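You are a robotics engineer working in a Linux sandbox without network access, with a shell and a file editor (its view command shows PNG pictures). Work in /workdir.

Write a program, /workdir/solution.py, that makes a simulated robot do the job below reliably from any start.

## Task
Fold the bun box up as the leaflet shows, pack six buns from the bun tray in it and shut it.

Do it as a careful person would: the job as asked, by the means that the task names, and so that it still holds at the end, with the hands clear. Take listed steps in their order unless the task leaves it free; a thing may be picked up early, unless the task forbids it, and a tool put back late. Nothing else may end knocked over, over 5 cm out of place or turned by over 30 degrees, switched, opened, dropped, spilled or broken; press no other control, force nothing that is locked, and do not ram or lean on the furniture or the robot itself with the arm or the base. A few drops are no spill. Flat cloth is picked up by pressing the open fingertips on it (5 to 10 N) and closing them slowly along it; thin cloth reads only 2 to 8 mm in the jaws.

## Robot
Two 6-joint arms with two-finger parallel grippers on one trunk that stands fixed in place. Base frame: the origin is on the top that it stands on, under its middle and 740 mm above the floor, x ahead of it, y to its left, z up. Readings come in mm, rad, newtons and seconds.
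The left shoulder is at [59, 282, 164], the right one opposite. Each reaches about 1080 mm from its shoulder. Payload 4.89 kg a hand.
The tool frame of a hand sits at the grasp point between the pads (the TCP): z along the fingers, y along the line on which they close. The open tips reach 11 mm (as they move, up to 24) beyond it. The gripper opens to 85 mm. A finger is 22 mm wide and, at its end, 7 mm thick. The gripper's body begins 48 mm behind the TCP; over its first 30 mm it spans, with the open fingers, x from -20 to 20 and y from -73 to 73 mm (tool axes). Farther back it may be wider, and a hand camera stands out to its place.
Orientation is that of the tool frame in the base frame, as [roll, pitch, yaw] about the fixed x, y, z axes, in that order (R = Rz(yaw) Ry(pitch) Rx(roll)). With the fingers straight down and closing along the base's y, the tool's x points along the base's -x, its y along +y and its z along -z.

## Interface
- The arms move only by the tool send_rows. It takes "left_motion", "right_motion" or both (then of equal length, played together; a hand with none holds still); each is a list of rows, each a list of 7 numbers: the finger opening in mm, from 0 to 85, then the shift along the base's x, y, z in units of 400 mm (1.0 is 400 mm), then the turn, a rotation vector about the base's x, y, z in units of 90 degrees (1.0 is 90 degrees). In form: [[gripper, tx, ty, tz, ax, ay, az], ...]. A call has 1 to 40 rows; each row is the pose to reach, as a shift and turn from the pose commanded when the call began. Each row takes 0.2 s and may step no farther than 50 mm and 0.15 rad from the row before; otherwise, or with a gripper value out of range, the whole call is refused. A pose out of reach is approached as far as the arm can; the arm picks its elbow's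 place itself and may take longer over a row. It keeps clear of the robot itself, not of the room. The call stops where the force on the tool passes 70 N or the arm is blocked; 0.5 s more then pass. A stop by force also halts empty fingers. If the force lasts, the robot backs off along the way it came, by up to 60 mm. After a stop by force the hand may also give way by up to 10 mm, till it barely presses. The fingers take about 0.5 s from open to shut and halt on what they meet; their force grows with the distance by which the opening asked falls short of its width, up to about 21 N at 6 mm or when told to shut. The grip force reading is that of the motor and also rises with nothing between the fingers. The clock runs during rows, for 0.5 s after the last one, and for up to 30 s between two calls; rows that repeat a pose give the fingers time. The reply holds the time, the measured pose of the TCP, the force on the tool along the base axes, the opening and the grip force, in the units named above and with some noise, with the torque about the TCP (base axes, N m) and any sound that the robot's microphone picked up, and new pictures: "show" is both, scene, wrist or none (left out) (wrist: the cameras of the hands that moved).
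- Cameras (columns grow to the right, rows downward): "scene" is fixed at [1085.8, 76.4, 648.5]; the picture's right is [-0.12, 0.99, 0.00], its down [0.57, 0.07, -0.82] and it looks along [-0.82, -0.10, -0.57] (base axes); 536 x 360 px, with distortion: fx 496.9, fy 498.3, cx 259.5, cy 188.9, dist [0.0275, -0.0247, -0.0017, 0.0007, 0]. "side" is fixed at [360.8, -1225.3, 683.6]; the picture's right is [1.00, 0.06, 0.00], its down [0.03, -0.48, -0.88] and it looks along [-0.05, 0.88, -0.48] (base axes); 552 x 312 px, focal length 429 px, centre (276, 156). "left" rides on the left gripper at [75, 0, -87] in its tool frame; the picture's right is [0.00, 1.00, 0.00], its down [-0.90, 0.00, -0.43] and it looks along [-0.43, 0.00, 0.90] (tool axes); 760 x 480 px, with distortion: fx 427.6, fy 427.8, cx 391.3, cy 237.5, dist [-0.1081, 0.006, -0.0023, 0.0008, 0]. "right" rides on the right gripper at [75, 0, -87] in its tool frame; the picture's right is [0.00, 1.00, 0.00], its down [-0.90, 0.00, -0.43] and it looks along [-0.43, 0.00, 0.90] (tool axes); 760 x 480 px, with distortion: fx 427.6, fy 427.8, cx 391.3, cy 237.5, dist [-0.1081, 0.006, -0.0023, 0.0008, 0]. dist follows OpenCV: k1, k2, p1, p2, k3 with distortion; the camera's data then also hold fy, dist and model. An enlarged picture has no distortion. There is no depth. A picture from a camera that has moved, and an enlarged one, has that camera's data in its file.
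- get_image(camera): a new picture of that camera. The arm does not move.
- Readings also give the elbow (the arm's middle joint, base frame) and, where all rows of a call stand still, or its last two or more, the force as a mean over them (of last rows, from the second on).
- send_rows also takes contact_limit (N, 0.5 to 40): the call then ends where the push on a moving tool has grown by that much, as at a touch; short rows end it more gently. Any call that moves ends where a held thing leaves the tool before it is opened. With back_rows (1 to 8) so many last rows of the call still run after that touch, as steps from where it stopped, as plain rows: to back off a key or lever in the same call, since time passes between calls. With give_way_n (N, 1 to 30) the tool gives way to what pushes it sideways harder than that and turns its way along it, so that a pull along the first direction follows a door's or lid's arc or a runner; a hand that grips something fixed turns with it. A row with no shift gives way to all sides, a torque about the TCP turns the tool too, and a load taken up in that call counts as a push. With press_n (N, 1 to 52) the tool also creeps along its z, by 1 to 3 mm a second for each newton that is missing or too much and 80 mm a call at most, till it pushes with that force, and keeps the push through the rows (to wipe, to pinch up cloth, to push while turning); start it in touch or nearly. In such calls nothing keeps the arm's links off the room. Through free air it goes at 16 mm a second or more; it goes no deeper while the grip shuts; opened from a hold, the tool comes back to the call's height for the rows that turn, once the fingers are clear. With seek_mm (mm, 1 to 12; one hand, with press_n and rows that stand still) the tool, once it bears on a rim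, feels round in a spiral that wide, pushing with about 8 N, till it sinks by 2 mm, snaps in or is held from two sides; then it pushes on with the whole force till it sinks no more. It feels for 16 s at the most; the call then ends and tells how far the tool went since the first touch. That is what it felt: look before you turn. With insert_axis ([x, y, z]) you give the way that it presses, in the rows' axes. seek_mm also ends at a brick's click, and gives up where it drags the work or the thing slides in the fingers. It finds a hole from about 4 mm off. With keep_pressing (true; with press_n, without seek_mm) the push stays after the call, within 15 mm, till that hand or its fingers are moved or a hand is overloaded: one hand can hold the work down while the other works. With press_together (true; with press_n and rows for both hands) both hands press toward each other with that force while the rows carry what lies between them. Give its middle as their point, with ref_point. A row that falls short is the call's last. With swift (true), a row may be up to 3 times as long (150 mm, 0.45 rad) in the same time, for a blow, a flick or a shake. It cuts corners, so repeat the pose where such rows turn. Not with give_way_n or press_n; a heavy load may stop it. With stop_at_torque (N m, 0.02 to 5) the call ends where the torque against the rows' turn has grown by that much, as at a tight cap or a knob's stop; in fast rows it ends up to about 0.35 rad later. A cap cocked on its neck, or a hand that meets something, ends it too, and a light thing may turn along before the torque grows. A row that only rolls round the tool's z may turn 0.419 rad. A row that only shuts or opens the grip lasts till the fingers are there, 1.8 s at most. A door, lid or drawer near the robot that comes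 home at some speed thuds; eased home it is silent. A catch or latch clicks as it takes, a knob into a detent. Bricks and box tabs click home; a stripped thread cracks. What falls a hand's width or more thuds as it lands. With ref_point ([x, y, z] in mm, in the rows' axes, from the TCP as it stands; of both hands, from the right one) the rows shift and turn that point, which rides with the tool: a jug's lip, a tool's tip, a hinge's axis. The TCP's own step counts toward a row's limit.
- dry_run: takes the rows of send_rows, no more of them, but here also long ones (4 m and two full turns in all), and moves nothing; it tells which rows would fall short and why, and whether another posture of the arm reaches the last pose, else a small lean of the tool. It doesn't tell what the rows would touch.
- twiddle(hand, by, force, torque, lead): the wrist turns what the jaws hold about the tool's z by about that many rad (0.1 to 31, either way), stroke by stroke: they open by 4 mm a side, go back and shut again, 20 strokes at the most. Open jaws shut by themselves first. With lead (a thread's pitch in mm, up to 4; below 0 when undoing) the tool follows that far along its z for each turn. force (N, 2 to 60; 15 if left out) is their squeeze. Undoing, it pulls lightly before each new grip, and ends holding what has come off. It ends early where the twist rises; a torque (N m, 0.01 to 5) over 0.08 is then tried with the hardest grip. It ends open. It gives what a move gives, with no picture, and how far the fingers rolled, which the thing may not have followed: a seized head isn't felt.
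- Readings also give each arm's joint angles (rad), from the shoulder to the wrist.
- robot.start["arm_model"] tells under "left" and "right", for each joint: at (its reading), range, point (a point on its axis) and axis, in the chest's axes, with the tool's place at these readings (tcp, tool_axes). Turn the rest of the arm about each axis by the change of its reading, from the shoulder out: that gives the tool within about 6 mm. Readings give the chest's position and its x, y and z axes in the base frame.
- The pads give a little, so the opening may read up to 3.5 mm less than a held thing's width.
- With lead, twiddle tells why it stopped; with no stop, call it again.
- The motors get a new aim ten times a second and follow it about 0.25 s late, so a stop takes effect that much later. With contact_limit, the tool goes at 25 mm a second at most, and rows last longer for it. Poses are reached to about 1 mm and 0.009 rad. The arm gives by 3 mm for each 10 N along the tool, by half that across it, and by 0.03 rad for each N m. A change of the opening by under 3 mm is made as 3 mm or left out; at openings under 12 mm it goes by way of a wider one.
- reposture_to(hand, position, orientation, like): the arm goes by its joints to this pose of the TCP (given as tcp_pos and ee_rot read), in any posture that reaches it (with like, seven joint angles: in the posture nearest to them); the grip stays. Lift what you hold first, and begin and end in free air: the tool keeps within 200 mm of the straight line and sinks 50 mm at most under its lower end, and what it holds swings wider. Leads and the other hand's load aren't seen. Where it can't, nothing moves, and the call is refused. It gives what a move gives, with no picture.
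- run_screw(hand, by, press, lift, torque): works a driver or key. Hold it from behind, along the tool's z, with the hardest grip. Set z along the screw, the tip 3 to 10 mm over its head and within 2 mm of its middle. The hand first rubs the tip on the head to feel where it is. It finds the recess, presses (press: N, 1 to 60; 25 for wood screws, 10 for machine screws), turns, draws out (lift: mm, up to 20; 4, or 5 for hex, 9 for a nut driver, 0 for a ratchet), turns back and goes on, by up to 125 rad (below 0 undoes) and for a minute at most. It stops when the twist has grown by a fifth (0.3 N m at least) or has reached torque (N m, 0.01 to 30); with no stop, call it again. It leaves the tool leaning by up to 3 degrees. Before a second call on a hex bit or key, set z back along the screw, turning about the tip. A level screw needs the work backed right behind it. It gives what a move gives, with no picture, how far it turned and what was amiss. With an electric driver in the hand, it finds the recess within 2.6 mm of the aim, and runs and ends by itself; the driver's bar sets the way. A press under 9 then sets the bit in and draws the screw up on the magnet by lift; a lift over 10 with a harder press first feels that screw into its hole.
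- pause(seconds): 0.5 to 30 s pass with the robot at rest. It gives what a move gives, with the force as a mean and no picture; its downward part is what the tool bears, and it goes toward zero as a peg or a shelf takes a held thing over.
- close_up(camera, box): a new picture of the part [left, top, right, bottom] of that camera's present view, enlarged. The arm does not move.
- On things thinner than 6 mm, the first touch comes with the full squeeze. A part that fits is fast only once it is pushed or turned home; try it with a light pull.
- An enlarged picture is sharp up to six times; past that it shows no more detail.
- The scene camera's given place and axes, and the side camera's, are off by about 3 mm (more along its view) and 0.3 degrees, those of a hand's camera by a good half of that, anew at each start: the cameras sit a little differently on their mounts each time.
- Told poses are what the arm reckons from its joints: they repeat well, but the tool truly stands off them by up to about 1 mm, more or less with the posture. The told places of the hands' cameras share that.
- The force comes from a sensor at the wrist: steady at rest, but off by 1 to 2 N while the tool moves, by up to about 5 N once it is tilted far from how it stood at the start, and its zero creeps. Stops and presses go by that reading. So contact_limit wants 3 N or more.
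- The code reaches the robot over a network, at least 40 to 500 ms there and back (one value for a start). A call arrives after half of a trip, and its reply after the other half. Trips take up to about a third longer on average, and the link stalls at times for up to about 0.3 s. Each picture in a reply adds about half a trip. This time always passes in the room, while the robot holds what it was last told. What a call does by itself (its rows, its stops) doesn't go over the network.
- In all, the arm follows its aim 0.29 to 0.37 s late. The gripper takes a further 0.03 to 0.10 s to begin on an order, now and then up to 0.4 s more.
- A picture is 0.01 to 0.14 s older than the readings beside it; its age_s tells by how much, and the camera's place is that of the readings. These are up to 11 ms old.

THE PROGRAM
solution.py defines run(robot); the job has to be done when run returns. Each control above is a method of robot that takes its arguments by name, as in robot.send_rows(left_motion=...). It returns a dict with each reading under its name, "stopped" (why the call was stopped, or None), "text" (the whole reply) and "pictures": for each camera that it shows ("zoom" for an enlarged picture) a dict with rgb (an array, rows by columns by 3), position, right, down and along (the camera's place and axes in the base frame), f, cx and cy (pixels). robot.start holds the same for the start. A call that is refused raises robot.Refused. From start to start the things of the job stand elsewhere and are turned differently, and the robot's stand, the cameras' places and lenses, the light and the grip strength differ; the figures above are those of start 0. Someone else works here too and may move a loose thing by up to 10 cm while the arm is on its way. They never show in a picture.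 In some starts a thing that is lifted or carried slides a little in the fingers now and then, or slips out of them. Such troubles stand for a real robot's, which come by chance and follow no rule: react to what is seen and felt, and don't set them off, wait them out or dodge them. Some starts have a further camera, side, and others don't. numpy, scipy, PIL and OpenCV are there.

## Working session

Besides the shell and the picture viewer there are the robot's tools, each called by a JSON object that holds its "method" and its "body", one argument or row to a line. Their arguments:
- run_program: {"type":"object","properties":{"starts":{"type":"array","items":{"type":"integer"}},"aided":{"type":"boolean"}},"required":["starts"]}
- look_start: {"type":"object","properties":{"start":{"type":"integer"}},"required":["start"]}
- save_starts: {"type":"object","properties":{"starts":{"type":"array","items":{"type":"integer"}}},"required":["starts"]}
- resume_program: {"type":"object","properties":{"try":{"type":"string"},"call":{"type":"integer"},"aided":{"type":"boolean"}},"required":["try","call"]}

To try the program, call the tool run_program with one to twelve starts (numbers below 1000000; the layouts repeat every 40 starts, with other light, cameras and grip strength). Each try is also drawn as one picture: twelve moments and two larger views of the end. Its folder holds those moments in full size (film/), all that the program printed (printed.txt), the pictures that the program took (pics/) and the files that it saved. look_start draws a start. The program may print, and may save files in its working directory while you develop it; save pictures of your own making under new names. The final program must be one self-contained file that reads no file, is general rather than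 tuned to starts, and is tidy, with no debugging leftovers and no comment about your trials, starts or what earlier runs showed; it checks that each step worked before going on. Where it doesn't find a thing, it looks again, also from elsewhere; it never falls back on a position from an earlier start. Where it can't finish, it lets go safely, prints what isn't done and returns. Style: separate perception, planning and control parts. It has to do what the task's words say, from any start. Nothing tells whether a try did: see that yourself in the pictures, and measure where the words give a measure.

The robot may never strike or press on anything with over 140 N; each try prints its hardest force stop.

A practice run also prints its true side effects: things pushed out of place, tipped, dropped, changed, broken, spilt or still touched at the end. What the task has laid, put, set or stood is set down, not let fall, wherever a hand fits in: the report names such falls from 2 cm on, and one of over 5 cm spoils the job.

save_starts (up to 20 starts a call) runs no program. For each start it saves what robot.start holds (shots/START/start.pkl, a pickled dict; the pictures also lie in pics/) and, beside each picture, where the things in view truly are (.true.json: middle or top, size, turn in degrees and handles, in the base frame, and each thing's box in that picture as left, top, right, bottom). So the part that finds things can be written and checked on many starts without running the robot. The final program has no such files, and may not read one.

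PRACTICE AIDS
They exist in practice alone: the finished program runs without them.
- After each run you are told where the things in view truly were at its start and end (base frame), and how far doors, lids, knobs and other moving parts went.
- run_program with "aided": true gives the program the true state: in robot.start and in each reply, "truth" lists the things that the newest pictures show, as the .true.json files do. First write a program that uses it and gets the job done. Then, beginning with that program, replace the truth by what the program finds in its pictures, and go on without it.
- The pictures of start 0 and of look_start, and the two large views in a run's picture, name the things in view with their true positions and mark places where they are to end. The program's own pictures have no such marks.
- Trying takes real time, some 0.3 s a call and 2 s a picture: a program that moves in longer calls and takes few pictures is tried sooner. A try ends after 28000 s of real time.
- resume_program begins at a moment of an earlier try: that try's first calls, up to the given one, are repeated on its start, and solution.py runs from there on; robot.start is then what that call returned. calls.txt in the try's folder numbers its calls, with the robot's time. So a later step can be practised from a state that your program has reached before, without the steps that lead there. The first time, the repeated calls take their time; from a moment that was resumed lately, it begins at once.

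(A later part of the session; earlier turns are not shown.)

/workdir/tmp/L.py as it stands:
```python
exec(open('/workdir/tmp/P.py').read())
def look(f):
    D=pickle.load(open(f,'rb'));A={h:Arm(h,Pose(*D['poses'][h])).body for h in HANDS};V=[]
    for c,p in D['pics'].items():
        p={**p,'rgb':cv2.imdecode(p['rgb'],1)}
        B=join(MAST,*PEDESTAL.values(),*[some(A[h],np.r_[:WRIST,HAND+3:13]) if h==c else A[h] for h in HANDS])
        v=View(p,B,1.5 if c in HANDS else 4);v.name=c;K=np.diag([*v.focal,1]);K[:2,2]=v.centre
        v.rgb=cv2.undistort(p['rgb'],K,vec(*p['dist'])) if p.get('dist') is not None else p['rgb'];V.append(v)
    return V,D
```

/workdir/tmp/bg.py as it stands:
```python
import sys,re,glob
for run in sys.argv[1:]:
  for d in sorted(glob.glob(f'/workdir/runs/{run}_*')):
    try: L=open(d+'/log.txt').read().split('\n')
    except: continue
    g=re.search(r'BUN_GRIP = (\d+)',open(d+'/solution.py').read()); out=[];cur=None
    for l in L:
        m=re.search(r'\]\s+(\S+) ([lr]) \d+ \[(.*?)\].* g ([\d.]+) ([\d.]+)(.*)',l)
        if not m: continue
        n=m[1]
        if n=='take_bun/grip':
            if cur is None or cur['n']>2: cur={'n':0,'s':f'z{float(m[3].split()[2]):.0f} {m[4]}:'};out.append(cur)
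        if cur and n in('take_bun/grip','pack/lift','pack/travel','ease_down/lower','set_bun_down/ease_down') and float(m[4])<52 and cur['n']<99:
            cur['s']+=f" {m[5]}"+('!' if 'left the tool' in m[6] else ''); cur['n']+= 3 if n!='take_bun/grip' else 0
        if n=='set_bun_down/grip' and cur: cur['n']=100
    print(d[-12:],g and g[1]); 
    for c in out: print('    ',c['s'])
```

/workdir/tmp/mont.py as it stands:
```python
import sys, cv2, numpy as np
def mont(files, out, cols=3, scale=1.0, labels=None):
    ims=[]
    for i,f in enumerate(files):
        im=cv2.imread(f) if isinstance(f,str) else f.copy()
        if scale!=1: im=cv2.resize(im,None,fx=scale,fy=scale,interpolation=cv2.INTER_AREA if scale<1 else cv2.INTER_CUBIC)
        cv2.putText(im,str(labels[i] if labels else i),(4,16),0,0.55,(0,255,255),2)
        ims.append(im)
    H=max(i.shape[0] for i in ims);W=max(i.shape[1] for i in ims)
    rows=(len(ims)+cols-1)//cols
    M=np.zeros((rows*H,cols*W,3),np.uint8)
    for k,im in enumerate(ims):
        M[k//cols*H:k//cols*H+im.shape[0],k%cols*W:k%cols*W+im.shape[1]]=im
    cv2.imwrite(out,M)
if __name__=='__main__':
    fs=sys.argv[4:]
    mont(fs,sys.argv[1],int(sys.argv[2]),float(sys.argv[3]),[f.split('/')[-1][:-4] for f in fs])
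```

```bash
cd /workdir && cat src/42_ways.py
```

```text
# ---------------------------------------------------------------- planning: the ways of the hands
# Each class below is one way for a hand to do one step, in the box frame. Its `poses` mark out
# the room that the hand needs; the first of them hovers over the start.

HOVER = 175
STANDING = {'wall': 91, 'ear': 86, 'wing': 92, 'flap': 54}


def hover(pose, height=HOVER):
    return pose._replace(p=vec(*pose.p[:2], max(height, pose.p[2])))


def leaning(toward, degrees):
    """The way that the fingers point when the hand leans toward a side."""
    return DOWN * cos(degrees) - toward * sin(degrees)


class Way:
    poses = None
    cost = 0
    holding = 28  # newtons with which the other hand has to press the box down
    alone = 0  # how many of the poses come before the other hand joins in
    bears = np.zeros((1, 3))  # points that need the table under them
    line = None  # a point on the line along which the hand pushes, and the line's normal
    touch = None  # where the fingertip comes down, and the card's edge beside it

    def beside(self, hold):
        """How far the push passes by the place at which the other hand holds."""
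        return abs((hold.point - self.line[0]) @ self.line[1]) if self.line else 0


class Swing(Way):
    """A shut fingertip bears on the free edge of a flat panel and swings it round its crease."""

    def __init__(self, name, radius, peak, offset, closing, lean):
        self.out, self.radius, self.peak = PANELS[name].out, radius, peak
        along = np.cross(UP, self.out)
        self.crease = self.out * PANELS[name].hinge + offset + 1.3 * UP
        self.R = tool_axes(leaning(along, lean), turn(UP, closing) @ along)
        deep, wide = (11, 7) if closing % 180 == 0 else (7, 11)
        self.corner = (self.R[:, 2] * tip_reach(0) - self.out * deep
                       + np.sign(lean) * wide * leaning(along, lean - 90))
        edge = self.crease + self.out * radius
        self.start = self.bearing(edge + 8 * self.out + 4 * UP)
        self.poses = stack([hover(self.start), self.start, self.at(60, radius),
                            self.at(peak, radius), hover(self.at(100, radius + 12))])
        self.cost = 3 * abs(lean) + 25 * (closing % 180 > 0)
        self.bears, self.line = self.crease[None], (self.crease, along)
        self.touch = (edge + (8 + deep) * self.out, edge)

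    def bearing(self, point):
        """The pose with the fingertip's leading lower corner at a point."""
        return Pose(point - self.corner, self.R, 0)

    def at(self, angle, radius):
        return self.bearing(self.crease + radius * (self.out * cos(angle) + UP * sin(angle))
                            + 1.3 * (self.out * sin(angle) - UP * cos(angle)))


class FrontSwing(Swing):
    """The front wall is swung up and its top rolled over; the jaws then pinch the inner wall in."""

    TUCK = ((-5, 38, -82), (-5, 38, -82), (5, 38, -82), (12, 39, -81), (20, 40, -79), (30, 42, -77),
            (38, 43, -76.5), (45, 44, -76.5), (52, 48, -76.5), (61, 54, -76.5), (61, 54, -76.5))
    holding = 40

    def __init__(self, offset, closing):
        super().__init__('front', 105.5, 90, offset, closing, 0)
        self.cost, self.x = 0, offset[0]
        self.poses = stack([hover(self.start), self.start, self.at(50, 105), self.at(90, 105),
                            self.rolled_over(80), self.jaws(-82, -29, 57), self.jaws(-77, -39, 5),
                            hover(self.jaws(-83, -58, 5))])

    def jaws(self, outer, inner, height, gap=None):
        """The pose with the pads at these two places along y."""
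        wide = inner - outer
        return Pose(vec(self.x, (outer + inner) / 2, height + tip_reach(wide)), self.R,
                    wide if gap is None else gap)

    def raised(self, angle):
        return shifted(self.at(angle, 105.5 - angle / 45), 2.5 * Y)

    def rolled_over(self, angle, gap=0):
        radius = 52 - angle / 22.5
        inner = -78.5 + radius * sin(angle) - 1.5 * cos(angle)
        return self.jaws(inner - gap, inner, 52.5 + radius * cos(angle) + 1.5 * sin(angle))

    def tucked(self, angle, radius, outer):
        """One finger outside the front wall, the other on the inner wall, which hangs at this angle."""
        return self.jaws(outer, -67 + radius * cos(angle) + 1.5 * sin(angle),
                         52.5 - radius * sin(angle) + 1.5 * cos(angle))


class BackSwing(Swing):
    """A fingertip that leans back bears on the flap, and swings the lid and the back wall up as one."""

    def __init__(self, offset, closing):
        super().__init__('back', 197, 109, offset, closing, 0)
        self.R, self.corner = turn(X, -22) @ self.R, turn(X, -22) @ self.corner
        self.start = self.at(3, 228)
        self.poses = stack([hover(self.start), self.start, self.at(3, 197), self.at(45, 195),
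                            self.at(80, 194), self.at(109, 193), hover(self.at(52, 222), 260)])
        self.bears = np.array([self.crease, self.crease - 100 * Y])
        self.line = self.touch = None


class EarPush(Way):
    """The side of a shut fingertip turns an ear in, low down and past its place."""

    BEHIND, PEAK, CLEAR = -62, 144, 68

    def __init__(self, sx, sy, flip):
        self.crease, self.out, self.inward = vec(99 * sx, 71 * sy, 9), sy * Y, -sx * X
        self.flip = flip
        self.poses = stack([hover(self.at(self.BEHIND))]
                           + [self.at(angle) for angle in (self.BEHIND, -20, 0, 20, 40, 60, 90, 144)]
                           + [hover(self.at(self.CLEAR))])

    def behind(self, angle):
        return self.out * sin(angle) - self.inward * cos(angle)

    def at(self, angle):
        normal = self.behind(angle)
        z = unit(DOWN - 0.1 * normal)
        R = tool_axes(z, np.cross(z, self.flip * self.behind(np.clip(angle, -20, 90))))
        beside = CARD / 2 + 11 * abs(normal @ R[:, 0]) + 7 * abs(normal @ R[:, 1])
        return tip_at(self.crease + 38 * self.behind(angle + 90) + beside * normal, R)


class LidPush(Way):
    """The open jaws straddle the lid: the rear finger lays it over, the front one tucks the flap.

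    The paths give the inner corners of the front and the rear fingertip as (y, z, y, z).
    """

    DRAW_IN = ((-88, 83, -3, 83), (-78, 79.5, 2, 82), (-68, 77, 6, 81.5), (-58, 73, 8, 80.5))
    DIP = ((-58, 73, 8, 80.5), (-58.5, 67, 7, 74), (-59.5, 61.5, 6, 67), (-59.5, 61.5, 6, 67))
    RELEASE = ((-64, 62, 6, 67), (-69, 63, 6, 67), (-74, 64, 6, 67), (-78.5, 64, 6, 67))
    PRESS = ((-80, 60, 5, 60), (-81, 57, 4, 53), (-81, 57, 4, 53))
    alone = 3

    def __init__(self, flip, folds):
        self.flip, self.wall, self.lid = flip, folds['back'], folds['back'] + folds['lid']
        self.start = shifted(self.laying(self.lid), 28 * Y)
        pushed = [shifted(self.straddling(*place), -Backstop.AHEAD * Y)
                  for place in (self.DRAW_IN[-1], self.DIP[-1], self.PRESS[-1])]
        self.poses = stack([hover(self.start, 265), self.start, self.laying(125), self.laying(160),
                            *pushed, hover(pushed[-1])])
        self.bears = np.array([(x, y, 0) for x in (-90, 90) for y in (-90, 65)])

    def laying(self, lid):
        """The back wall comes up first, while the lid goes over to this angle from the table."""
        wall = np.interp(lid, (self.lid, min(self.lid + 60, 160)), (self.wall, 90))
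        radius = np.interp(lid, (51, 93, 112, 140), (122, 125, 125, 120))
        y = 74 + 50.5 * cos(wall) + radius * cos(lid) + 1.5 * sin(lid)
        z = 1.5 + 50.5 * sin(wall) + radius * sin(lid) - 1.5 * cos(lid)
        return self.straddling(y - 85, z, y, z)

    def straddling(self, *corners):
        front, rear = vec(0, *corners[:2]), vec(0, *corners[2:])
        R = tool_axes(np.cross(rear - front, X), self.flip * (rear - front))
        return tip_at((front + rear) / 2, R, min(85, norm(rear - front)))


class Pack(Way):
    """The jaws set the buns down, with the fingers in the gaps between them."""

    PLACES = np.array([(x, y, CARD) for y in (32, -23) for x in (-58, 58, 0)], float)

    def __init__(self, closing):
        self.R = tool_axes(DOWN, heading(closing))
        self.poses = stack([hover(around_bun(vec(0, -23, 0), self.R), 130)]
                           + [around_bun(place, self.R) for place in self.PLACES])
        self.bears = np.array([(x, y, 0) for x in (-70, 70) for y in (-45, 55)])


def around_bun(bun, R):
    return tip_at(vec(*bun[:2], 13.5), R, 52)


class Hold(Way):
    """The shut fingertips press a flat panel down on the table."""

    def __init__(self, point, toward, lean, closing):
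        self.point = vec(*point, CARD)
        self.down = tip_at(self.point, tool_axes(leaning(heading(toward), lean),
                                                 heading(toward + closing)))
        self.above = shifted(self.down, (5 + 11 * sin(lean)) * UP)
        self.poses = stack([hover(self.down, 125), self.down])
        self.cost, self.bears = abs(lean - 15), self.point[None]


class Pinch(Way):
    """The jaws pinch a standing wall."""

    def __init__(self, point, across, lean, height):
        R = tool_axes(leaning(np.cross(UP, across), lean), across)
        self.down = tip_at(vec(*point, height), R)._replace(gap=36)
        self.poses = stack([hover(self.down, 125), self.down])
        self.lean, self.cost = lean, 2 * abs(lean)


class Drag(Way):
    """The open fingertips press on the flat blank and take it along."""

    def __init__(self, y, closing):
        self.down = tip_at(vec(0, y, CARD), tool_axes(DOWN, heading(closing)), 60)
        self.poses = stack([hover(self.down, 125), self.down])
        self.lean, self.cost = 0, abs(y - 30) / 2


class LeafletGrip(Way):
    """The jaws pinch the leaflet's top edge; the poses are in the leaflet's frame.

    To keep off the wall the hand slants along the edge, and stands more upright than the board.
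    """

    def __init__(self, slant, across, upright, flip):
        along, up = on_leaflet([(sin(slant), -cos(slant)), (0, 1)]) @ turn(X, upright).T
        tip = on_leaflet([(across, LEAFLET_LENGTH - 8 - 18 * cos(slant))])[0]
        self.down = tip_at(tip, tool_axes(along, flip * np.cross(X, up)))._replace(gap=66)
        self.poses = stack([shifted(self.down, 85 * UP), self.down])
        self.slant, self.cost = slant, upright ** 2 / 16 + slant ** 2 / 80 + abs(across) / 20


class Backstop(Way):
    """The corner of a shut fingertip stands behind the back wall."""

    AHEAD = 16  # the box may slide under the push on its lid; it is pushed on to this far ahead

    def __init__(self, flip, back, lean):
        self.R = turn(X, -back) @ tool_axes(leaning(X, lean), flip * Y)
        self.wall = vec(0, 74 + 7 * cos(back), 41)
        self.poses = stack([hover(self.at(45), 150), self.at(45), self.at(-self.AHEAD)])
        self.cost = abs(lean) + back - 30

    def at(self, behind):
        return tip_at(self.wall + behind * Y, self.R)


class Step:
    """The ways to work and to hold for one step, and which of them go together."""

    def __init__(self, name, works, holds, before, after, between=()):
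        self.name, self.works, self.after = name, works, {**before, **after}
        self.points = box_points(before, self.after, *({**before, **shape} for shape in between))
        walls = join(box_capsules(before), box_capsules(self.after))
        self.holds = [hold for hold in holds if not isinstance(hold, Hold)
                      or clearance(hand_capsules(hold.poses), walls).min() > 6]
        if self.holds:
            self.holding = stack([hold.poses for hold in self.holds])
            self.pairs = [self.partners(work) for work in works]

    def partners(self, work):
        holding = hand_capsules(self.holding)
        apart = [clearance(holding, hand_capsules(Pose(*pose))).min(1) for pose in zip(*work.poses)]
        fits = np.min(apart[work.alone:], 0) > ARMS_APART
        return np.flatnonzero(fits & [work.beside(hold) <= 31 for hold in self.holds])

    def only(self, work, hold):
        step = copy.copy(self)
        step.works = [work]
        if hold:
            step.holds, step.holding, step.pairs = [hold], stack([hold.poses]), [[0]]
        return step


def holds_at(xs, ys):
    return [Hold(point, toward, lean, closing) for point in itertools.product(xs, ys)
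            for toward in range(0, 360, 45) for lean in (12, 24, 36)
            for closing in range(0, 360, 90)]


def swings(name, radius, peak, offsets):
    return [Swing(name, radius, peak, offset, closing, lean) for offset in offsets
            for closing in (0, 180) for lean in (0, -18, 18)]


def pinches(walls, height):
    return [Pinch(point, flip * across, lean, height) for point, across in walls
            for flip in (1, -1) for lean in (0, -25, 25)]


def grips_of(folds):
    """The ways to take the box along."""
    walls = [((99 * sx, 0), X) for side, sx in SIDES.items() if f'{side} wall' in folds]
    walls += [((0, -70.5), Y)] * ('inner' in folds)
    return pinches(walls, 36) or [Drag(y, closing) for y in (-20, 30, 80)
                                  for closing in range(0, 360, 90)]


def make_step(name, folds):
    """The step that folds this panel when the box has these folds."""
    words = name.split()
    sx, kind = SIDES.get(words[0]), words[-1]
    if kind == 'wall':
        ears = {f'{words[0]} {end} ear': -33 for end in ENDS}
        return Step(name, swings(name, 50.5, 160, [y * Y for y in (0, -35, 35)]),
                    holds_at((-55 * sx, -30 * sx), (-30, 0, 30)), folds,
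                    {name: STANDING[kind], **ears}, [{name: 10}, {name: 50}])
    if kind == 'ear':
        return Step(name, [EarPush(sx, ENDS[words[1]], flip) for flip in (1, -1)],
                    holds_at((-50 * sx, 0, 50 * sx), (-40, 30, 100)), folds, {name: STANDING[kind]})
    if kind == 'front':
        return Step(name, [FrontSwing(x * X, closing) for x in (0, -15, 15) for closing in (90, 270)],
                    holds_at((-30, 0, 30), (25, 35)), folds,
                    {'front': 90, 'rim': 85, 'inner': 95}, [{name: 5}, {name: 50}])
    if kind == 'wing':
        return Step(name, swings(name, 44, 155, [y * Y for y in (205, 220)]),
                    holds_at((-50 * sx, -25 * sx), (180, 200, 220)), folds,
                    {name: STANDING[kind]}, [{name: 10}])
    if kind == 'flap':
        return Step(name, swings(name, 42, 106, [x * X for x in (0, -35, 35)]),
                    holds_at((-30, 0, 30), (160, 175)), folds, {name: STANDING[kind]}, [{name: 10}])
    if kind == 'back':
        return Step(name, [BackSwing(x * X, closing) for x in (0, -30, 30) for closing in (0, 180)],
                    pinches([((x, -70.5), Y) for x in (0, -45, 45)], 28), folds,
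                    {'back': 44, 'lid': 9}, [{name: 5}, {name: 25}])
    if kind == 'bun':
        return Step(name, [Pack(closing) for closing in range(45, 360, 90)], [], folds, {})
    return Step(name, [LidPush(flip, folds) for flip in (1, -1)],
                [Backstop(flip, back, lean) for flip in (1, -1) for back in (30, 42)
                 for lean in (0, -25, 25)], folds, {'back': 89, 'lid': 90, 'flap': 88})
```

```bash
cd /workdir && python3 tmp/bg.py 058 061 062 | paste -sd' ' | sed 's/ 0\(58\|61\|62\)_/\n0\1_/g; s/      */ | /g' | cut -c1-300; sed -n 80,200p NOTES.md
```

```text
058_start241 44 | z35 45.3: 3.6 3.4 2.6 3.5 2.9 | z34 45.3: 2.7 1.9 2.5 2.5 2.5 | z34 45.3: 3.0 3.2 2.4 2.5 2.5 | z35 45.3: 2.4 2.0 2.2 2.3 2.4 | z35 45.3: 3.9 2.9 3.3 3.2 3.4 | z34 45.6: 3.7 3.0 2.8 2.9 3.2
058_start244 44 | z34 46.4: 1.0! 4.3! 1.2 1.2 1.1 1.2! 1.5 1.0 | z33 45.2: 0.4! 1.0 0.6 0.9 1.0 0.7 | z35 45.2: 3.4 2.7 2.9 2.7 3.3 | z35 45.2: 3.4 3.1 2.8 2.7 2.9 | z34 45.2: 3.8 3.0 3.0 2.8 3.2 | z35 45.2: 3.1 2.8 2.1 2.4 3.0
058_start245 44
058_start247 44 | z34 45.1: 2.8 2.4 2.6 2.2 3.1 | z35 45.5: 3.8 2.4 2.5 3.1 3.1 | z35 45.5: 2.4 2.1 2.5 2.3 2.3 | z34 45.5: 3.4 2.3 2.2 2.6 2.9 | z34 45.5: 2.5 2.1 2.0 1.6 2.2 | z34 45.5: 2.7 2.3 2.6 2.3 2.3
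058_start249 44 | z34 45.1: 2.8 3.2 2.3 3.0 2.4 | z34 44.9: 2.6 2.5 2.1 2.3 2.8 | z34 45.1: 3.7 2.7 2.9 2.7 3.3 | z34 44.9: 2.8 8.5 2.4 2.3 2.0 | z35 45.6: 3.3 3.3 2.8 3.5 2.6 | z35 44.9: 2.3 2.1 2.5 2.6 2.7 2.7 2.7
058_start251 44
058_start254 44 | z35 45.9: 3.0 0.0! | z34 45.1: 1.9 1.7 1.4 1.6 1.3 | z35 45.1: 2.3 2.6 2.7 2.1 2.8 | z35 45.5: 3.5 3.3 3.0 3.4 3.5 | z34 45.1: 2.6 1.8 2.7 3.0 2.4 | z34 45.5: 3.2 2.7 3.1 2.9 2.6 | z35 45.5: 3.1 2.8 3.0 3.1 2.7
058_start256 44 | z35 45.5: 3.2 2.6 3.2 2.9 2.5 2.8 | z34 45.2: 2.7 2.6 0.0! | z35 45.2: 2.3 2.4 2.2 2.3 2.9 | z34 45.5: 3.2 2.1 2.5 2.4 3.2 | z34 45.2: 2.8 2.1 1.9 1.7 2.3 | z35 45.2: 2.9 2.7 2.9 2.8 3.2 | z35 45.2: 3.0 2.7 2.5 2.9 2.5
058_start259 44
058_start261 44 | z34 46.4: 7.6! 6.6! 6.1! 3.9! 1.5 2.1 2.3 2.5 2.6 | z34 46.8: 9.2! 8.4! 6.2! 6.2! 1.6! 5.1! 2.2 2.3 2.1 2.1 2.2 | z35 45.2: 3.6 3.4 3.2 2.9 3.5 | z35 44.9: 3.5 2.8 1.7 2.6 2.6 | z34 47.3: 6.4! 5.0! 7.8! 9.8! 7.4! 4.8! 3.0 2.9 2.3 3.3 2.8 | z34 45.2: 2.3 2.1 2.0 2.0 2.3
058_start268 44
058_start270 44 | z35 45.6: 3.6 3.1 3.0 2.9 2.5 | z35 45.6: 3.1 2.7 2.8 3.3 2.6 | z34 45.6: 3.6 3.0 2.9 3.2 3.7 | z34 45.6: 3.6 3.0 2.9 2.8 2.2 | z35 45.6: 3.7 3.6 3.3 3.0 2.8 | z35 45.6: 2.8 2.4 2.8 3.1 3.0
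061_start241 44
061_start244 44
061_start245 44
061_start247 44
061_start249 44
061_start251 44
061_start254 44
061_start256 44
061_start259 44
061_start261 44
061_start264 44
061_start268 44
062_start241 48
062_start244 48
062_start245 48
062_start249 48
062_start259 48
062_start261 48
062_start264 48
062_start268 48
```

```bash
cd /workdir && ls -t dev | head -5; tail -45 runs/062_start241/solution.py | cut -c1-200; head -c 2500 runs/062_start261/log.txt
```

```text
e31.py
trace.py
e30.py
e41.py
e40.py
def _init(r, t, j, robot):
    _N['job'] = j
    S = globals().get('RESUME')
    if S:
        _N['calls'] = S['call']; j.spot = vec(*S['spot']); j.folds, j.done, j.filled = S['folds'], S['done'], set(S['filled'])
        edge, leaflet, tray, buns, home = S['room']
        j.room = Room(vec(*edge), vec(*leaflet), vec(*tray), [vec(*v) for v in buns], j.caution, None if home == leaflet else vec(*home))
        j.rest = {h: Pose(np.array(p), np.array(R), g) for h, (p, R, g) in S['rest'].items()}
_wrap(Job, '__init__', None, _init)
_run = run
def run(robot):
    try: _run(_Robot(robot))
    except Exception: print(traceback.format_exc())
    print('END')

def _exp(robot):
    job = Job(robot); job.survey(); A = job.arms
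    for n, bun in enumerate(job.room.buns):
        hand = next((h for h in (('right', 'left') if n % 3 else ('left', 'right')) if job.bun_grip(h, bun)), None)
        if not hand: continue
        poses = job.bun_grip(hand, bun)
        try: job.travel({hand: poses})
        except Trouble as t: print('skip', t); continue
        for i in range(5):
            try:
                found = [e for e in find_buns(*A.views([hand])) if norm(e - bun) < 30] if i == 0 or lost else [at]
                if not found: break
                at, lost = found[0], False
                grip = shifted(rows_of(poses, 1), at - bun)
                grip = shifted(grip, grip.R[:, 1] * 1.5 * (-1) ** i + grip.R[:, 0] * 2 * (i % 3 - 1))
                grip = grip._replace(R=turn(UP, (i - 2) * 4) @ grip.R)
                A.lower(hand, grip); c0 = _N['calls']
                A.grip(hand, BUN_GRIP); out = []
                def note(): out.append(f"{A.reply[hand+'_finger_gap']}/{A.reply[hand+'_finger_force']}/{_N['calls']-c0}")
                note(); held = A.holds(hand); note()
                A.lift(hand, 100, holding=True); note()
                A.fly(hand, [shifted(A.aim[hand], 25 * UP), A.aim[hand]._replace(R=turn(UP, 15) @ A.aim[hand].R), A.aim[hand]], holding=True); note()
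                met = A.ease_down(hand, grip._replace(gap=BUN_GRIP), 15); note()
                print('BUNX', n, hand, held, met, round(A.aim[hand].p[2] - grip.p[2], 1), *out)
                A.grip(hand, 66); A.lift(hand, 60)
            except Trouble as t:
                print('Trying', t); lost = True; A.grip(hand, 66); A.fly(hand, [rows_of(poses, 0)])
        A.lift(hand, 130)
    job.go_to_rest()
_run = _exp
[3|3|9]    survey/glances l 4 [482.5 230.9 305. ] F [0.6, -0.5, 0.7] O [-0.3, 0.1, -0.2] g 85.2 0.1  
[4|5|13]    survey/glances r 4 [ 435.6 -136.7  292.1] F [0.3, 0.6, 2.3] O [0.9, -0.9, 0.3] g 85.2 0.0  
[7|8|23]    survey/glances l 5 [387.9 201.9 392.9] F [-0.2, -1.5, 0.2] O [0.4, 0.7, 2.4] g 85.2 0.0  
[8|10|27]    survey/glances r 5 [ 337.4 -127.6  380.5] F [0.7, 1.8, 3.3] O [0.2, -1.4, -0.1] g 85.2 0.1  
[11|10|49] look4 fit [ 264.8 -157.5   34.5] share 0.94 sd 1.5 ERR [-2.2 -2.5  0.5] tilt 0 0.2s {}
[11|10|50] TRAY [482. 150. 162.] [83. 75. 79. 74. 78. 79.] [483.0, 147.0, 6.0] -18.0
[11|10|58] LEAFLET [-150.5   94.4   66.2] 0.5 8.3s
[11|10|60] EDGE [ 303.2 -306.4   44.7] 117.5 2.0s
[13|30|92]    _exp/travel l 13 [451.4 149.9 125.1] F [0.2, -0.1, 0.8] O [0.9, 1.5, 3.2] g 70.4 0.0  
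[14|30|95] BUNS 2 of 6 [([551.0, 219.0], 3.0), ([523.0, 133.0], 3.0)]
[15|33|100]    _exp/lower l 6 [451.2 149.2  34.2] F [0.3, -0.2, 1.1] O [1.2, 1.5, 3.0] g 70.4 0.0  
[16|35|106]    _exp/grip l 3 [451.5 149.   33.3] F [0.6, -0.6, 0.5] O [0.8, 1.5, 3.0] g 48.8 1.5 stopped in row 3 (left hand): the held thing left the tool 
[17|36|109]    _exp/grip l 1 [451.5 149.   34.4] F [0.4, -0.6, 0.7] O [0.7, 1.5, 3.0] g 48.5 1.2  
[18|38|113]    _exp/lift l 4 [451.3 149.5 100.2] F [-0.3, -0.2, -0.5] O [0.7, 1.4, 2.9] g 48.5 1.4  
[19|40|117]    _run_code/_exp l 5 [451.3 149.3 100. ] F [-0.1, -0.4, 0.6] O [1.1, 1.7, 3.2] g 48.5 1.3  
[20|42|120]    ease_down/lower l 5 [451.6 148.9  48.7] F [0.1, -0.4, 0.0] O [1.1, 1.7, 2.8] g 48.5 0.9  
[21|45|126]    _exp/ease_down l 12 [450.9 149.1  34.1] F [-0.1, -0.2, 0.1] O [0.9, 1.6, 3.3] g 48.5 0.9  
[21|45|126] BUNX 0 left True False 0.0 48.5/1.2/2 48.5/1.2/2 48.5/1.4/3 48.5/1.3/4 48.5/0.9/6
[22|47|129]    _exp/grip l 3 [451.  149.2  34.1] F [0.3, -0.3, 0.4] O [0.5, 1.5, 3.4] g 66.5 0.0  
[23|49|132]    _exp/lift l 3 [450.8 149.6  60. ] F [-0.1, 0.3, -0.2] O [1.0, 1.6, 3.2] g 66.5 0.1  
[24|51|135]    _exp/lower l 4 [448.7 147.4  34.4] F [-0.1, -0.1, 0.2] O [0.8, 1.3, 3.4] g 70.4 0.1  
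[25|53|139]    _exp/grip l 3 [448.7 147.4  34.9] F [-0.2, -0.3, 1.8] O [0.9, 1.4, 3.2] g 47.9 2.1  
[26|55|143]    _exp/lift l 4 [448.3 147.6  99.5] F [-0.1, -0.7, -0.2] O [0.7, 1.5, 3.3] g 47.6 0.9  
[27|57|147]    _run_code/_exp l 5 [448.5 147.4  99.5] F [0.4, 0.0, -0.3] O [0.9, 1.5, 3.2] g 47.6 1.1  
[28|59|151]    ease_down/lower l 5 [449.  146.9  48.8] F [-0.2, 0.0, -0.4] O [0.9, 1.6, 3.3] g 47.6 1.2  
[29|62|157]    _exp/ease_down l 12 [448.5 147.1  34.8
```

```bash
cd /workdir && grep -E "^\[(57[3-6])\|" runs/064_start354/log.txt | cut -c1-330; echo; grep -B3 -A1 -E "pack/(lift|travel).* g 4[0-9.]+ 0\.[01] .*left the tool" runs/058_start25[46]/log.txt runs/064_start354/log.txt -h | cut -c1-170; echo; ./lg 064_start347 352 406 | grep -v STATE | cut -c1-200
```

```text
[573|1067|1945]    ease_down/lower r 5 [-120.1 -397.    57.4] F [0.0, 0.4, -1.0] O [0.5, 0.2, 0.2] g 70.4 0.1  
[574|1070|1947]    take_bun/ease_down r 12 [-120.2 -397.2   37.3] F [0.1, 0.8, -1.2] O [0.7, 0.3, 0.1] g 70.4 0.1  
[575|1072|1948]    take_bun/grip r 3 [-120.1 -397.3   38. ] F [1.0, 0.6, 0.7] O [0.7, 0.2, 0.3] g 47.7 0.5  
[576|1073|1950]    pack/lift r 4 [-120.2 -396.5   66.8] F [0.0, 0.4, -1.3] O [0.5, -0.1, 0.3] g 47.2 0.0 stopped in row 3 (right hand): the held thing left the tool 

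[368|740|1485]    ease_down/lower l 5 [-204.8  135.2   58.1] F [-0.7, -0.3, 1.8] O [0.4, -0.5, 0.5] g 70.3 0.0  
[369|744|1487]    take_bun/ease_down l 13 [-205.2  135.2   33.9] F [-0.2, -0.6, 1.1] O [0.3, -0.5, 0.3] g 70.3 0.1  
[370|745|1489]    take_bun/grip l 3 [-205.3  135.3   34.6] F [-0.5, -0.7, 3.3] O [0.7, -0.4, 0.6] g 45.9 3.0  
[371|748|1492]    pack/lift l 4 [-205.2  134.6  100. ] F [-0.9, -0.4, 0.8] O [0.4, -0.5, 0.7] g 44.8 0.0 stopped in row 4 (left hand): the held thing left the tool 
[371|748|1492] Trying again: the left hand: stopped in row 4 (left hand): the held thing left the tool; the commanded pose is now the measured one.
--
[471|1037|1956]    take_bun/ease_down r 13 [ 350.4 -224.2   34. ] F [0.4, 0.4, -0.1] O [-0.2, -0.2, 0.1] g 70.0 0.0  
[472|1039|1957]    take_bun/grip r 3 [ 350.6 -224.3   34.2] F [-0.1, 0.1, 1.7] O [-0.1, -0.2, 0.2] g 45.2 2.7  
[473|1041|1959]    pack/lift r 4 [ 349.7 -223.9   99.8] F [0.0, 0.4, -1.4] O [0.1, -0.4, 0.1] g 45.2 2.6  
[475|1042|1960]    pack/travel r 17 [ 322.3 -229.3  100.1] F [0.2, -0.2, -1.0] O [0.0, -0.3, 0.2] g 43.9 0.0 stopped in row 1 (right hand): the held thing left the tool 
[475|1042|1960] Trying again: the right hand: stopped in row 1 (right hand): the held thing left the tool; the commanded pose is now the measured one.
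--
[531|1020|1886]    take_bun/ease_down r 13 [  76.9 -635.6   34. ] F [-0.1, 0.4, -0.1] O [0.8, 0.7, -0.1] g 70.4 0.1  
[532|1022|1887]    take_bun/grip r 3 [  77.  -635.6   34.4] F [0.1, 0.7, 1.0] O [0.7, 0.7, -0.1] g 47.7 1.7  
[533|1023|1889]    pack/lift r 4 [  77.  -635.    99.9] F [1.4, 0.7, -2.0] O [0.5, 0.3, 0.0] g 47.7 0.8  
[535|1026|1893]    pack/travel r 24 [  -2.3 -354.5  101.5] F [0.4, 1.0, -0.6] O [0.5, 0.3, 0.1] g 47.7 0.1 stopped in row 11 (right hand): the held thing left the tool 
[543|1035|1900] Trying again: the right hand: stopped in row 11 (right hand): the held thing left the tool; the commanded pose is now the measured one.
--
[573|1067|1945]    ease_down/lower r 5 [-120.1 -397.    57.4] F [0.0, 0.4, -1.0] O [0.5, 0.2, 0.2] g 70.4 0.1  
[574|1070|1947]    take_bun/ease_down r 12 [-120.2 -397.2   37.3] F [0.1, 0.8, -1.2] O [0.7, 0.3, 0.1] g 70.4 0.1  
[575|1072|1948]    take_bun/grip r 3 [-120.1 -397.3   38. ] F [1.0, 0.6, 0.7] O [0.7, 0.2, 0.3] g 47.7 0.5  
[576|1073|1950]    pack/lift r 4 [-120.2 -396.5   66.8] F [0.0, 0.4, -1.3] O [0.5, -0.1, 0.3] g 47.2 0.0 stopped in row 3 (right hand): the held thing left the tool 
[584|1082|1957] Trying again: the right hand: stopped in row 3 (right hand): the held thing left the tool; the commanded pose is now the measured one.

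352 look38 fit [310.7 -61.3 91.] share 0.81 sd 2.5 ERR [-3.3 -0.3 -0.] tilt 0 0.5s {lid flap: 76.9,r side: 89.7,lid: 11.0,l wing: 92.6,r be: 86.8,r fe: 89.6,r wing: 92.1,wall top: 83.2}
352 PLAN bun right cost 129 lean 0 None [306.8 -60.4 89.1]
354 travel l 12 [347.7 -238.5 219.3] F [-0.1,-0.6,-0.3] g 36.0 0.0 
356 travel r 11 [192.4 -58.7 124.5] F [0.8,0.4,0.5] g 69.9 0.1 
357 BUNS 3 of 6 [([331.0,217.0],2.2),([365.0,135.0],2.2),([413.0,253.0],2.8)]
358 lower r 5 [195.7 -57.9 58.1] F [1.4,0.1,0.4] g 69.9 0.0 
359 ease_down r 13 [195.7 -57.4 34.1] F [0.3,0.8,1.8] g 69.9 0.4 
360 grip r 3 [195.6 -57.6 36.] F [1.3,0.8,4.9] g 48.9 3.4 
361 lift r 4 [195.1 -57.4 100.2] F [0.9,0.2,-0.8] g 47.7 1.6 
363 travel r 12 [-57.7 32.2 104.7] F [0.8,0.7,-0.1] g 46.8 0.0 
366 look40 fit [317. -73.8 96.3] share 0.02 sd 19.4 ERR [-156. -70.8 -44.7] tilt 10 0.3s {r wing: 86.4,lid flap: 50.9,lid: 6.2,r be: 85.9,back wall: 33.1,l wing: 92.5,l be: 84.6,r side: 89.7}
366 look40 fit [464.3 -22.1 140.5] share 0.70 sd 8.9 ERR [-8.7 -19.1 -0.5] tilt 10 0.5s {r wing: 86.4,lid flap: 50.9,lid: 6.2,r be: 85.9,back wall: 33.1,l wing: 92.5,l be: 84.6,r side: 89.7}
370 Trying again: the box does not look as it should.
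371 grip l 3 [347.6 -238.5 219.3] F [-0.1,-0.6,-0.4] g 48.0 0.0 
372 grip r 3 [-57.6 32.2 104.6] F [1.0,0.1,-0.1] g 58.8 0.0 
373 lift r 3 [-57.7 32.5 130.3] F [0.4,0.4,-0.3] g 58.8 0.0 
376 look41 fit [300.9 -69.1 89.2] share 0.02 sd 16.7 ERR [-173.1 -66.1 -51.8] tilt 5 0.3s {r wing: 86.4,lid flap: 50.9,lid: 6.2,r be: 85.9,back wall: 33.2,l wing: 92.5,l be: 84.6,r side: 89.7}
376 look41 fit [468.8 -13.9 140.1] share 0.76 sd 8.5 ERR [-5.2 -10.9 -0.9] tilt 5 0.6s {r wing: 86.4,lid flap: 50.9,lid: 6.2,r be: 85.9,back wall: 33.2,l wing: 92.5,l be: 84.6,r side: 89.7}
378 travel r 5 [-38.6 23.1 240.2] F [0.4,-0.3,-0.1] g 84.9 0.0 
381 look42 fit [299.8 -71.9 89.6] share 0.02 sd 14.4 ERR [-174.2 -68.9 -51.4] tilt 5 0.3s {lid flap: 50.9,r wing: 86.4,lid: 6.2,l wing: 92.5,r be: 85.9,back wall: 33.2,r fe: 89.6}
381 look42 fit [479.1 1.6 140.] share 0.69 sd 4.2 ERR [5.1 4.6 -1.] tilt 5 0.4s {lid flap: 50.9,r wing: 86.4,lid: 6.2,l wing: 92.5,r be: 85.9,back wall: 33.2,r fe: 89.6}
383 travel r 7 [-8.3 44.4 239.8] F [0.0,-0.7,-0.2] g 84.9 0.0 
386 look43 fit [473.1 -3.6 140.2] share 0.81 sd 2.7 ERR [-0.9 -0.6 -0.8] tilt 5 0.4s {wall top: 83.2,l wing: 92.5,lid: 6.2,inner wall: 96.0,l be: 84.6,l side: 89.4,front wall: 89.5,lid flap: 50.9}
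386 BUNS 3 of 18 [([531.0,203.0],4.5),([365.0,135.0],1.0),([333.0,217.0],2.2)]
388 travel l 8 [185.7 -94.2 240.2] F [1.0,0.2,-0.1] g 84.9 0.0 
391 BUNS 6 of 18 [([329.0,217.0],3.6),([527.0,205.0],6.3),([493.0,285.0],6.4),([447.0,171.0],3.2),([411.0,253.0],4.5),([361.0,135.0],4.1)]
391 PLANNED 2 True cost 372 3s
391 CARRY left Pinch 0 [473.1 -3.6 140.2] [323.1 -53.6 150.2]
393 travel r 10 [-236.9 175.9 329.9] F [0.6,0.1,0.3] g 84.9 0.1 
395 travel l 11 [-98.9 0.1 124.9] F [-0.5,0.3,-0.1] g 36.0 0.0 
398 look45 fit [471.1 -5. 140.4] share 0.88 sd 2.8 ERR [-2.9 -2. -0.6] tilt 5 0.3s {l side: 89.4,l fe: 89.6,l be: 84.6,wall top: 83.2,inner wall: 96.0,front wall: 89.5,l wing: 92.5,back wall: 33.2}
399 lower l 5 [-99.1 -0. 60.3] F [-0.1,-0.1,0.2] g 36.0 0.0 
400 grip l 3 [-99.1 -0. 60.3] F [-0.1,-0.2,0.5] g 3.3 15.8 
401 carry l 14 [-14.2 114.7 59.8] F [0.3,0.1,0.1] g 3.3 15.9 
402 grip l 3 [-14.2 114.8 59.8] F [0.0,0.0,-0.5] g 36.0 0.1 
403 lift l 4 [-14.5 114.8 124.1] F [0.3,0.0,-0.8] g 36.0 0.1 
406 look46 fit [322.3 -52.4 150.5] share 0.95 sd 2.8 ERR [-1.7 -1.4 -0.5] tilt 0 0.5s {l side: 89.6,l be: 85.1,l fe: 89.6,wall top: 83.2,inner wall: 96.0,l wing: 92.5,front wall: 89.5,back wall: 34.7}
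406 PLAN bun right cost 202 lean 0 None [323.1 -53.6 150.2]
```

```bash
cd /workdir && ./lg 064_start347 316 352 | grep -v STATE | cut -c1-220; cat tmp/sl.py | head -30; python3 tmp/sl.py tmp/a.png 0.6 064_start347@37:lrs 064_start347@38:lrs 064_start347@40:lrs
```

```text
316 look34 fit [381.7 -60.5 99.4] share 0.96 sd 2.1 ERR [-0.3 0.5 0.4] tilt 0 0.6s {l side: 90.1,l fe: 89.6,l be: 83.6,wall top: 83.4,inner wall: 95.7,lid flap: 52.2,front wall: 89.5}
316 PLAN back right cost 143 lean 22 (array([45. ,-70.5,52.]),0) [381.8 -60.4 99.1]
318 travel l 18 [45.2 -70.6 124.6] F [0.4,-0.3,-0.2] g 36.0 0.1 
320 travel r 24 [-1.5 314.4 175.7] F [0.4,0.3,-0.1] g 0.0 16.8 
322 travel r 9 [-0.2 320.3 174.9] F [0.2,-0.1,-0.2] g 0.0 16.8 
325 look35 fit [382. -60.3 99.3] share 0.91 sd 1.9 ERR [-0. 0.7 0.3] tilt 0 0.4s {wall top: 83.4,r fe: 89.6,inner wall: 95.7,front wall: 89.5,r side: 89.9,l fe: 89.6,lid flap: 52.2,r be: 86.6}
326 lower l 6 [45.1 -70.1 51.8] F [0.1,-0.1,0.5] g 36.0 0.1 
327 grip l 3 [45. -70. 51.6] F [-0.4,0.0,0.3] g 9.6 20.9 
329 lower r 8 [0.1 321.4 30.2] F [-0.6,-0.2,0.4] g 0.0 17.3 
330 raise_back r 6 [-0.3 289.7 29.] F [-1.6,0.1,0.4] g 0.0 11.3 
331 raise_back r 30 [0.1 31.1 203.1] F [-0.7,0.6,2.7] g 0.0 10.9 
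333 raise_back r 16 [-0.7 230.9 193.3] F [0.2,0.3,-0.3] g 0.0 16.8 
334 lift r 3 [-0.1 230.4 209.9] F [-0.3,0.1,-0.6] g 0.0 17.0 
335 grip l 3 [45. -70.1 51.6] F [-0.2,-0.1,0.1] g 36.9 0.0 
336 lift l 4 [45.3 -70.2 124.8] F [0.0,-0.2,-0.6] g 36.9 0.1 
339 look36 fit [381.6 -60.5 99.4] share 0.87 sd 1.8 ERR [-0.4 0.5 0.4] tilt 0 0.9s {lid flap: 52.6,wall top: 83.2,r fe: 89.6,inner wall: 95.9,front wall: 89.5,r side: 89.9,lid: 9.3,l fe: 89.6}
339 look36 fit [382.4 -59.4 99.4] share 0.60 sd 2.4 ERR [0.4 1.6 0.4] tilt 0 0.3s {lid flap: 52.6,wall top: 83.2,r fe: 89.6,inner wall: 95.9,front wall: 89.5,r side: 89.9,lid: 9.3,l fe: 89.6}
339 rather 0.72
339 CARRY left Pinch 0 [381.8 -60.4 99.1] [306.8 -60.4 89.1]
341 travel l 15 [99.2 -0.7 125.1] F [-0.1,-0.2,0.2] g 36.9 0.0 
344 look37 fit [379.2 -61.2 99.4] share 0.84 sd 1.8 ERR [-2.8 -0.2 0.4] tilt 0 0.3s {lid flap: 52.6,r side: 89.9,r fe: 89.6,r be: 86.9,r wing: 92.1,lid: 9.3,wall top: 83.2,inner wall: 95.9}
345 lower l 5 [98.9 0.2 60.] F [0.2,-0.1,0.4] g 36.3 0.0 
346 grip l 3 [99. 0.2 59.9] F [-0.1,0.0,0.4] g 2.7 15.8 
347 carry l 7 [109.9 53.5 60.4] F [1.3,-1.5,0.0] g 3.6 16.0 
348 grip l 3 [110.1 53.8 60.2] F [0.1,-0.5,0.3] g 36.0 0.1 
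349 lift l 4 [110.1 53.9 126.] F [0.2,0.0,-0.3] g 36.0 0.1 
352 look38 fit [310.7 -61.3 91.] share 0.81 sd 2.5 ERR [-3.3 -0.3 -0.] tilt 0 0.5s {lid flap: 76.9,r side: 89.7,lid: 11.0,l wing: 92.6,r be: 86.8,r fe: 89.6,r wing: 92.1,wall top: 83.2}
352 PLAN bun right cost 129 lean 0 None [306.8 -60.4 89.1]
import sys
exec(open('/workdir/tmp/L.py').read())
sys.path.insert(0,'/workdir/tmp')
from mont import mont
# usage: sl.py out.png scale file:cam ...
ims=[];labs=[]
for a in sys.argv[3:]:
    f,c=a.split(':');r,n=f.split('@')
    V,D=look(f'/workdir/runs/{r}/look{int(n):03d}.pkl')
    for v in V:
        if v.name[0] in c: ims.append(v.rgb[...,::-1].copy());labs.append(f'{r[4:]}@{n} {v.name}')
mont(ims,sys.argv[1],2,float(sys.argv[2]),labs)
```

View /workdir/tmp/a.png

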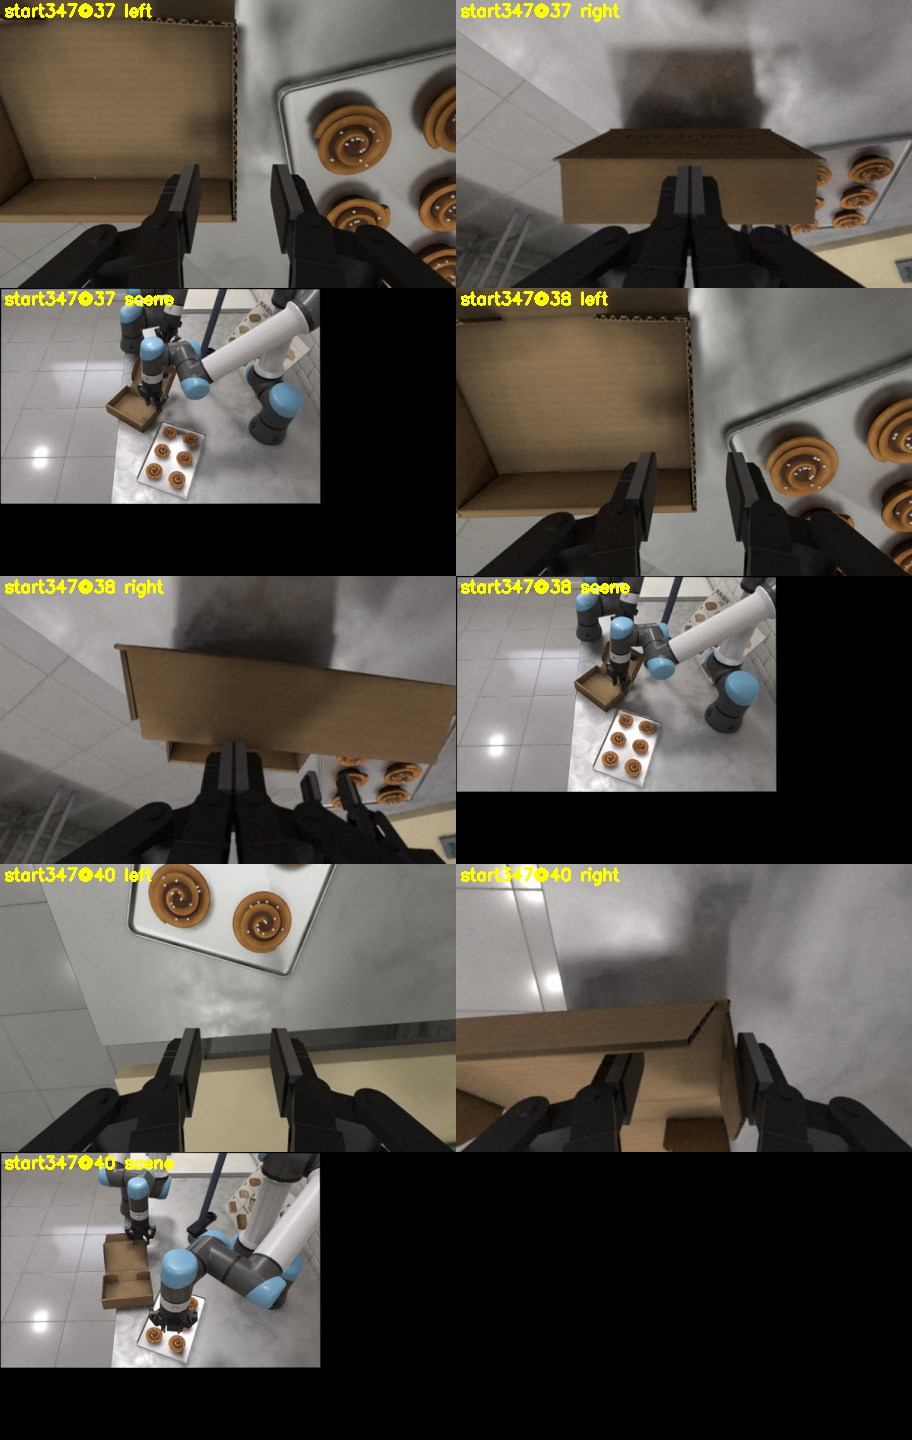

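```bash
cd /workdir && cat src/46_route.py
```

```text
# ---------------------------------------------------------------- planning: routes through the air

ROUTE_STEP = vec(40, 40, 40, 0.1, 0.1, 6)  # of the TCP in three directions, the tilts and the roll


def along_route(corners):
    """Stances close enough together to be rows. The arm gets time to reach each corner."""
    stances = [corners[0]]
    for one, two in zip(corners, corners[1:]):
        change = (two - one) / ROUTE_STEP
        change[0] *= np.radians(max(one[1], two[1]))
        turned = norm(change[3:5]) + abs(change[5]) + abs(two[0] - one[0]) / ROUTE_STEP[5]
        count = int(np.ceil(max(norm(change[:3]), 0.8 * turned) - 0.01))
        stances += list(np.linspace(one, two, count + 1)[1:]) + [two] * (count > 0)
    return np.array(stances)


def detours(one, two, random):
    """Corners of routes from one stance to another, the plainest first."""
    yield [one, two]
    routes = []
    for height, out in itertools.product((0, *PASSING_HEIGHTS), (0, *PASSING_OUT)):
        lifted = [np.r_[end[:2], max(end[2], height), end[3:]] for end in (one, two)]
        passing = [vec(end[0], out, *end[2:3], 0, 0, end[5]) if out else end for end in lifted]
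        routes.append([one, lifted[0], *passing, lifted[1], two])
        for roll in (one[5], two[5], 0):
            routes.append([one, lifted[0], *(np.r_[end[:5], roll] for end in passing), lifted[1], two])
    yield from sorted(routes, key=lambda corners: len(along_route(corners)))
    for _ in range(150):
        vias = [vec(end[0], 450, 270, 0, 0, 0) + vec(25, 170, 110, 0.4, 0.4, 140)
                * random.uniform(-1, 1, 6) for end in (one, two)]
        yield [one, *vias, two]


def plan_route(room, things, hand, start, goal, obstacle, random):
    """The poses that take a hand past the other arm, which stands still; None if there is no way."""
    def margins(poses):
        arm = Arm(hand, poses)
        return np.minimum(room.arm_margin(arm, things), room.caution.between(arm.body, obstacle))

    ends = margins(stack([start._replace(gap=goal.gap), goal]))
    if ends[1] < -12:
        return None
    best = (0, None)
    for corners in detours(stance_of(hand, start), stance_of(hand, goal), random):
        poses = posed(hand, along_route(corners), goal.gap)
        margin, rows = margins(poses), np.arange(len(poses.gap))
        least = np.minimum(ends[0] + 3 * rows, ends[1] + 3 * np.maximum(rows[::-1] - 1, 0)) - 3
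        spare = np.where(margin < np.minimum(least, 15), margin, 15).min()
        if spare > best[0]:
            best = spare, [Pose(*pose) for pose in zip(*poses)][1:] + [goal]
        if spare >= 15:
            break
    return best[1]


def parking(room, things, hand, pose, busy):
    """Poses in which an arm is well out of the way of `busy`, the nearest first."""
    now = stance_of(hand, pose)
    stances = np.array([(bearing, out, height, 0, 0, np.clip(now[5], -120, 120))
                        for bearing in range(-135, 136, 15) for out in (380, 500)
                        for height in (220, 330)], float)
    poses = posed(hand, stances, pose.gap)
    arm = Arm(hand, poses)
    apart = room.caution.between(arm.body, busy)
    costs = ([len(along_route([now, stance])) for stance in stances] - np.minimum(apart, 150) / 20
             + tight(apart - 12))
    free = (room.arm_margin(arm, things) > 15) & (apart > 0)
    return [rows_of(poses, i) for i in np.argsort(costs) if free[i]]


def swept(hand, poses):
    """The capsules of an arm at all of these poses."""
    body = Arm(hand, poses).body
    count = body.a[..., 0, 0].size
    return Capsules(body.a.reshape(-1, 3), body.b.reshape(-1, 3), np.tile(body.r, count))


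def plan_travel(room, things, now, goals, random):
    """Legs (hand, poses), one after the other, that take each hand to the first of its goal poses.

    A hand without goals makes way for all of the other's.
    """
    def legs(stops):
        at, found = dict(now), []
        for hand, goal in stops:
            if goal is not at[hand]:
                obstacle = Arm(other(hand), at[other(hand)]).body
                found.append((hand, plan_route(room, things, hand, at[hand], goal, obstacle, random)))
                if not found[-1][1]:
                    return None
            at[hand] = goal
        return found

    ends = {hand: [rows_of(poses, 0)] for hand, poses in goals.items()}
    for idle in set(HANDS) - set(goals):
        busy = swept(other(idle), goals[other(idle)])
        clear = room.caution.between(Arm(idle, now[idle]).body, busy) > 22
        ends[idle] = [now[idle]] * int(clear) + parking(room, things, idle, now[idle], busy)[:12:3]
    pairs = [dict(zip(HANDS, pair)) for pair in itertools.product(*(ends[hand] for hand in HANDS))]
    plans = [[(first, pair[first]), (other(first), pair[other(first)])]
             for pair in pairs for first in HANDS]
    for stops in plans[:2 * len(pairs)]:
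        (first, goal), (second, _) = stops
        busy = swept(first, stack([now[first], goal]))
        plans += [[(second, aside)] + stops
                  for aside in parking(room, things, second, now[second], busy)[:15:5]]
    for stops in plans:
        found = legs(stops)
        if found is not None:
            return found
    raise NoRoom('no way for the arms')


def plan_waiting(room, things, hand, goal, busy, obstacle, random):
    """Where a hand can wait clear of `busy`, and its route from there to a goal."""
    for pose in parking(room, things, hand, goal, busy)[:10]:
        if route := plan_route(room, things, hand, pose, goal, obstacle, random):
            return pose, route
    raise Trouble('no way for the second hand')
```

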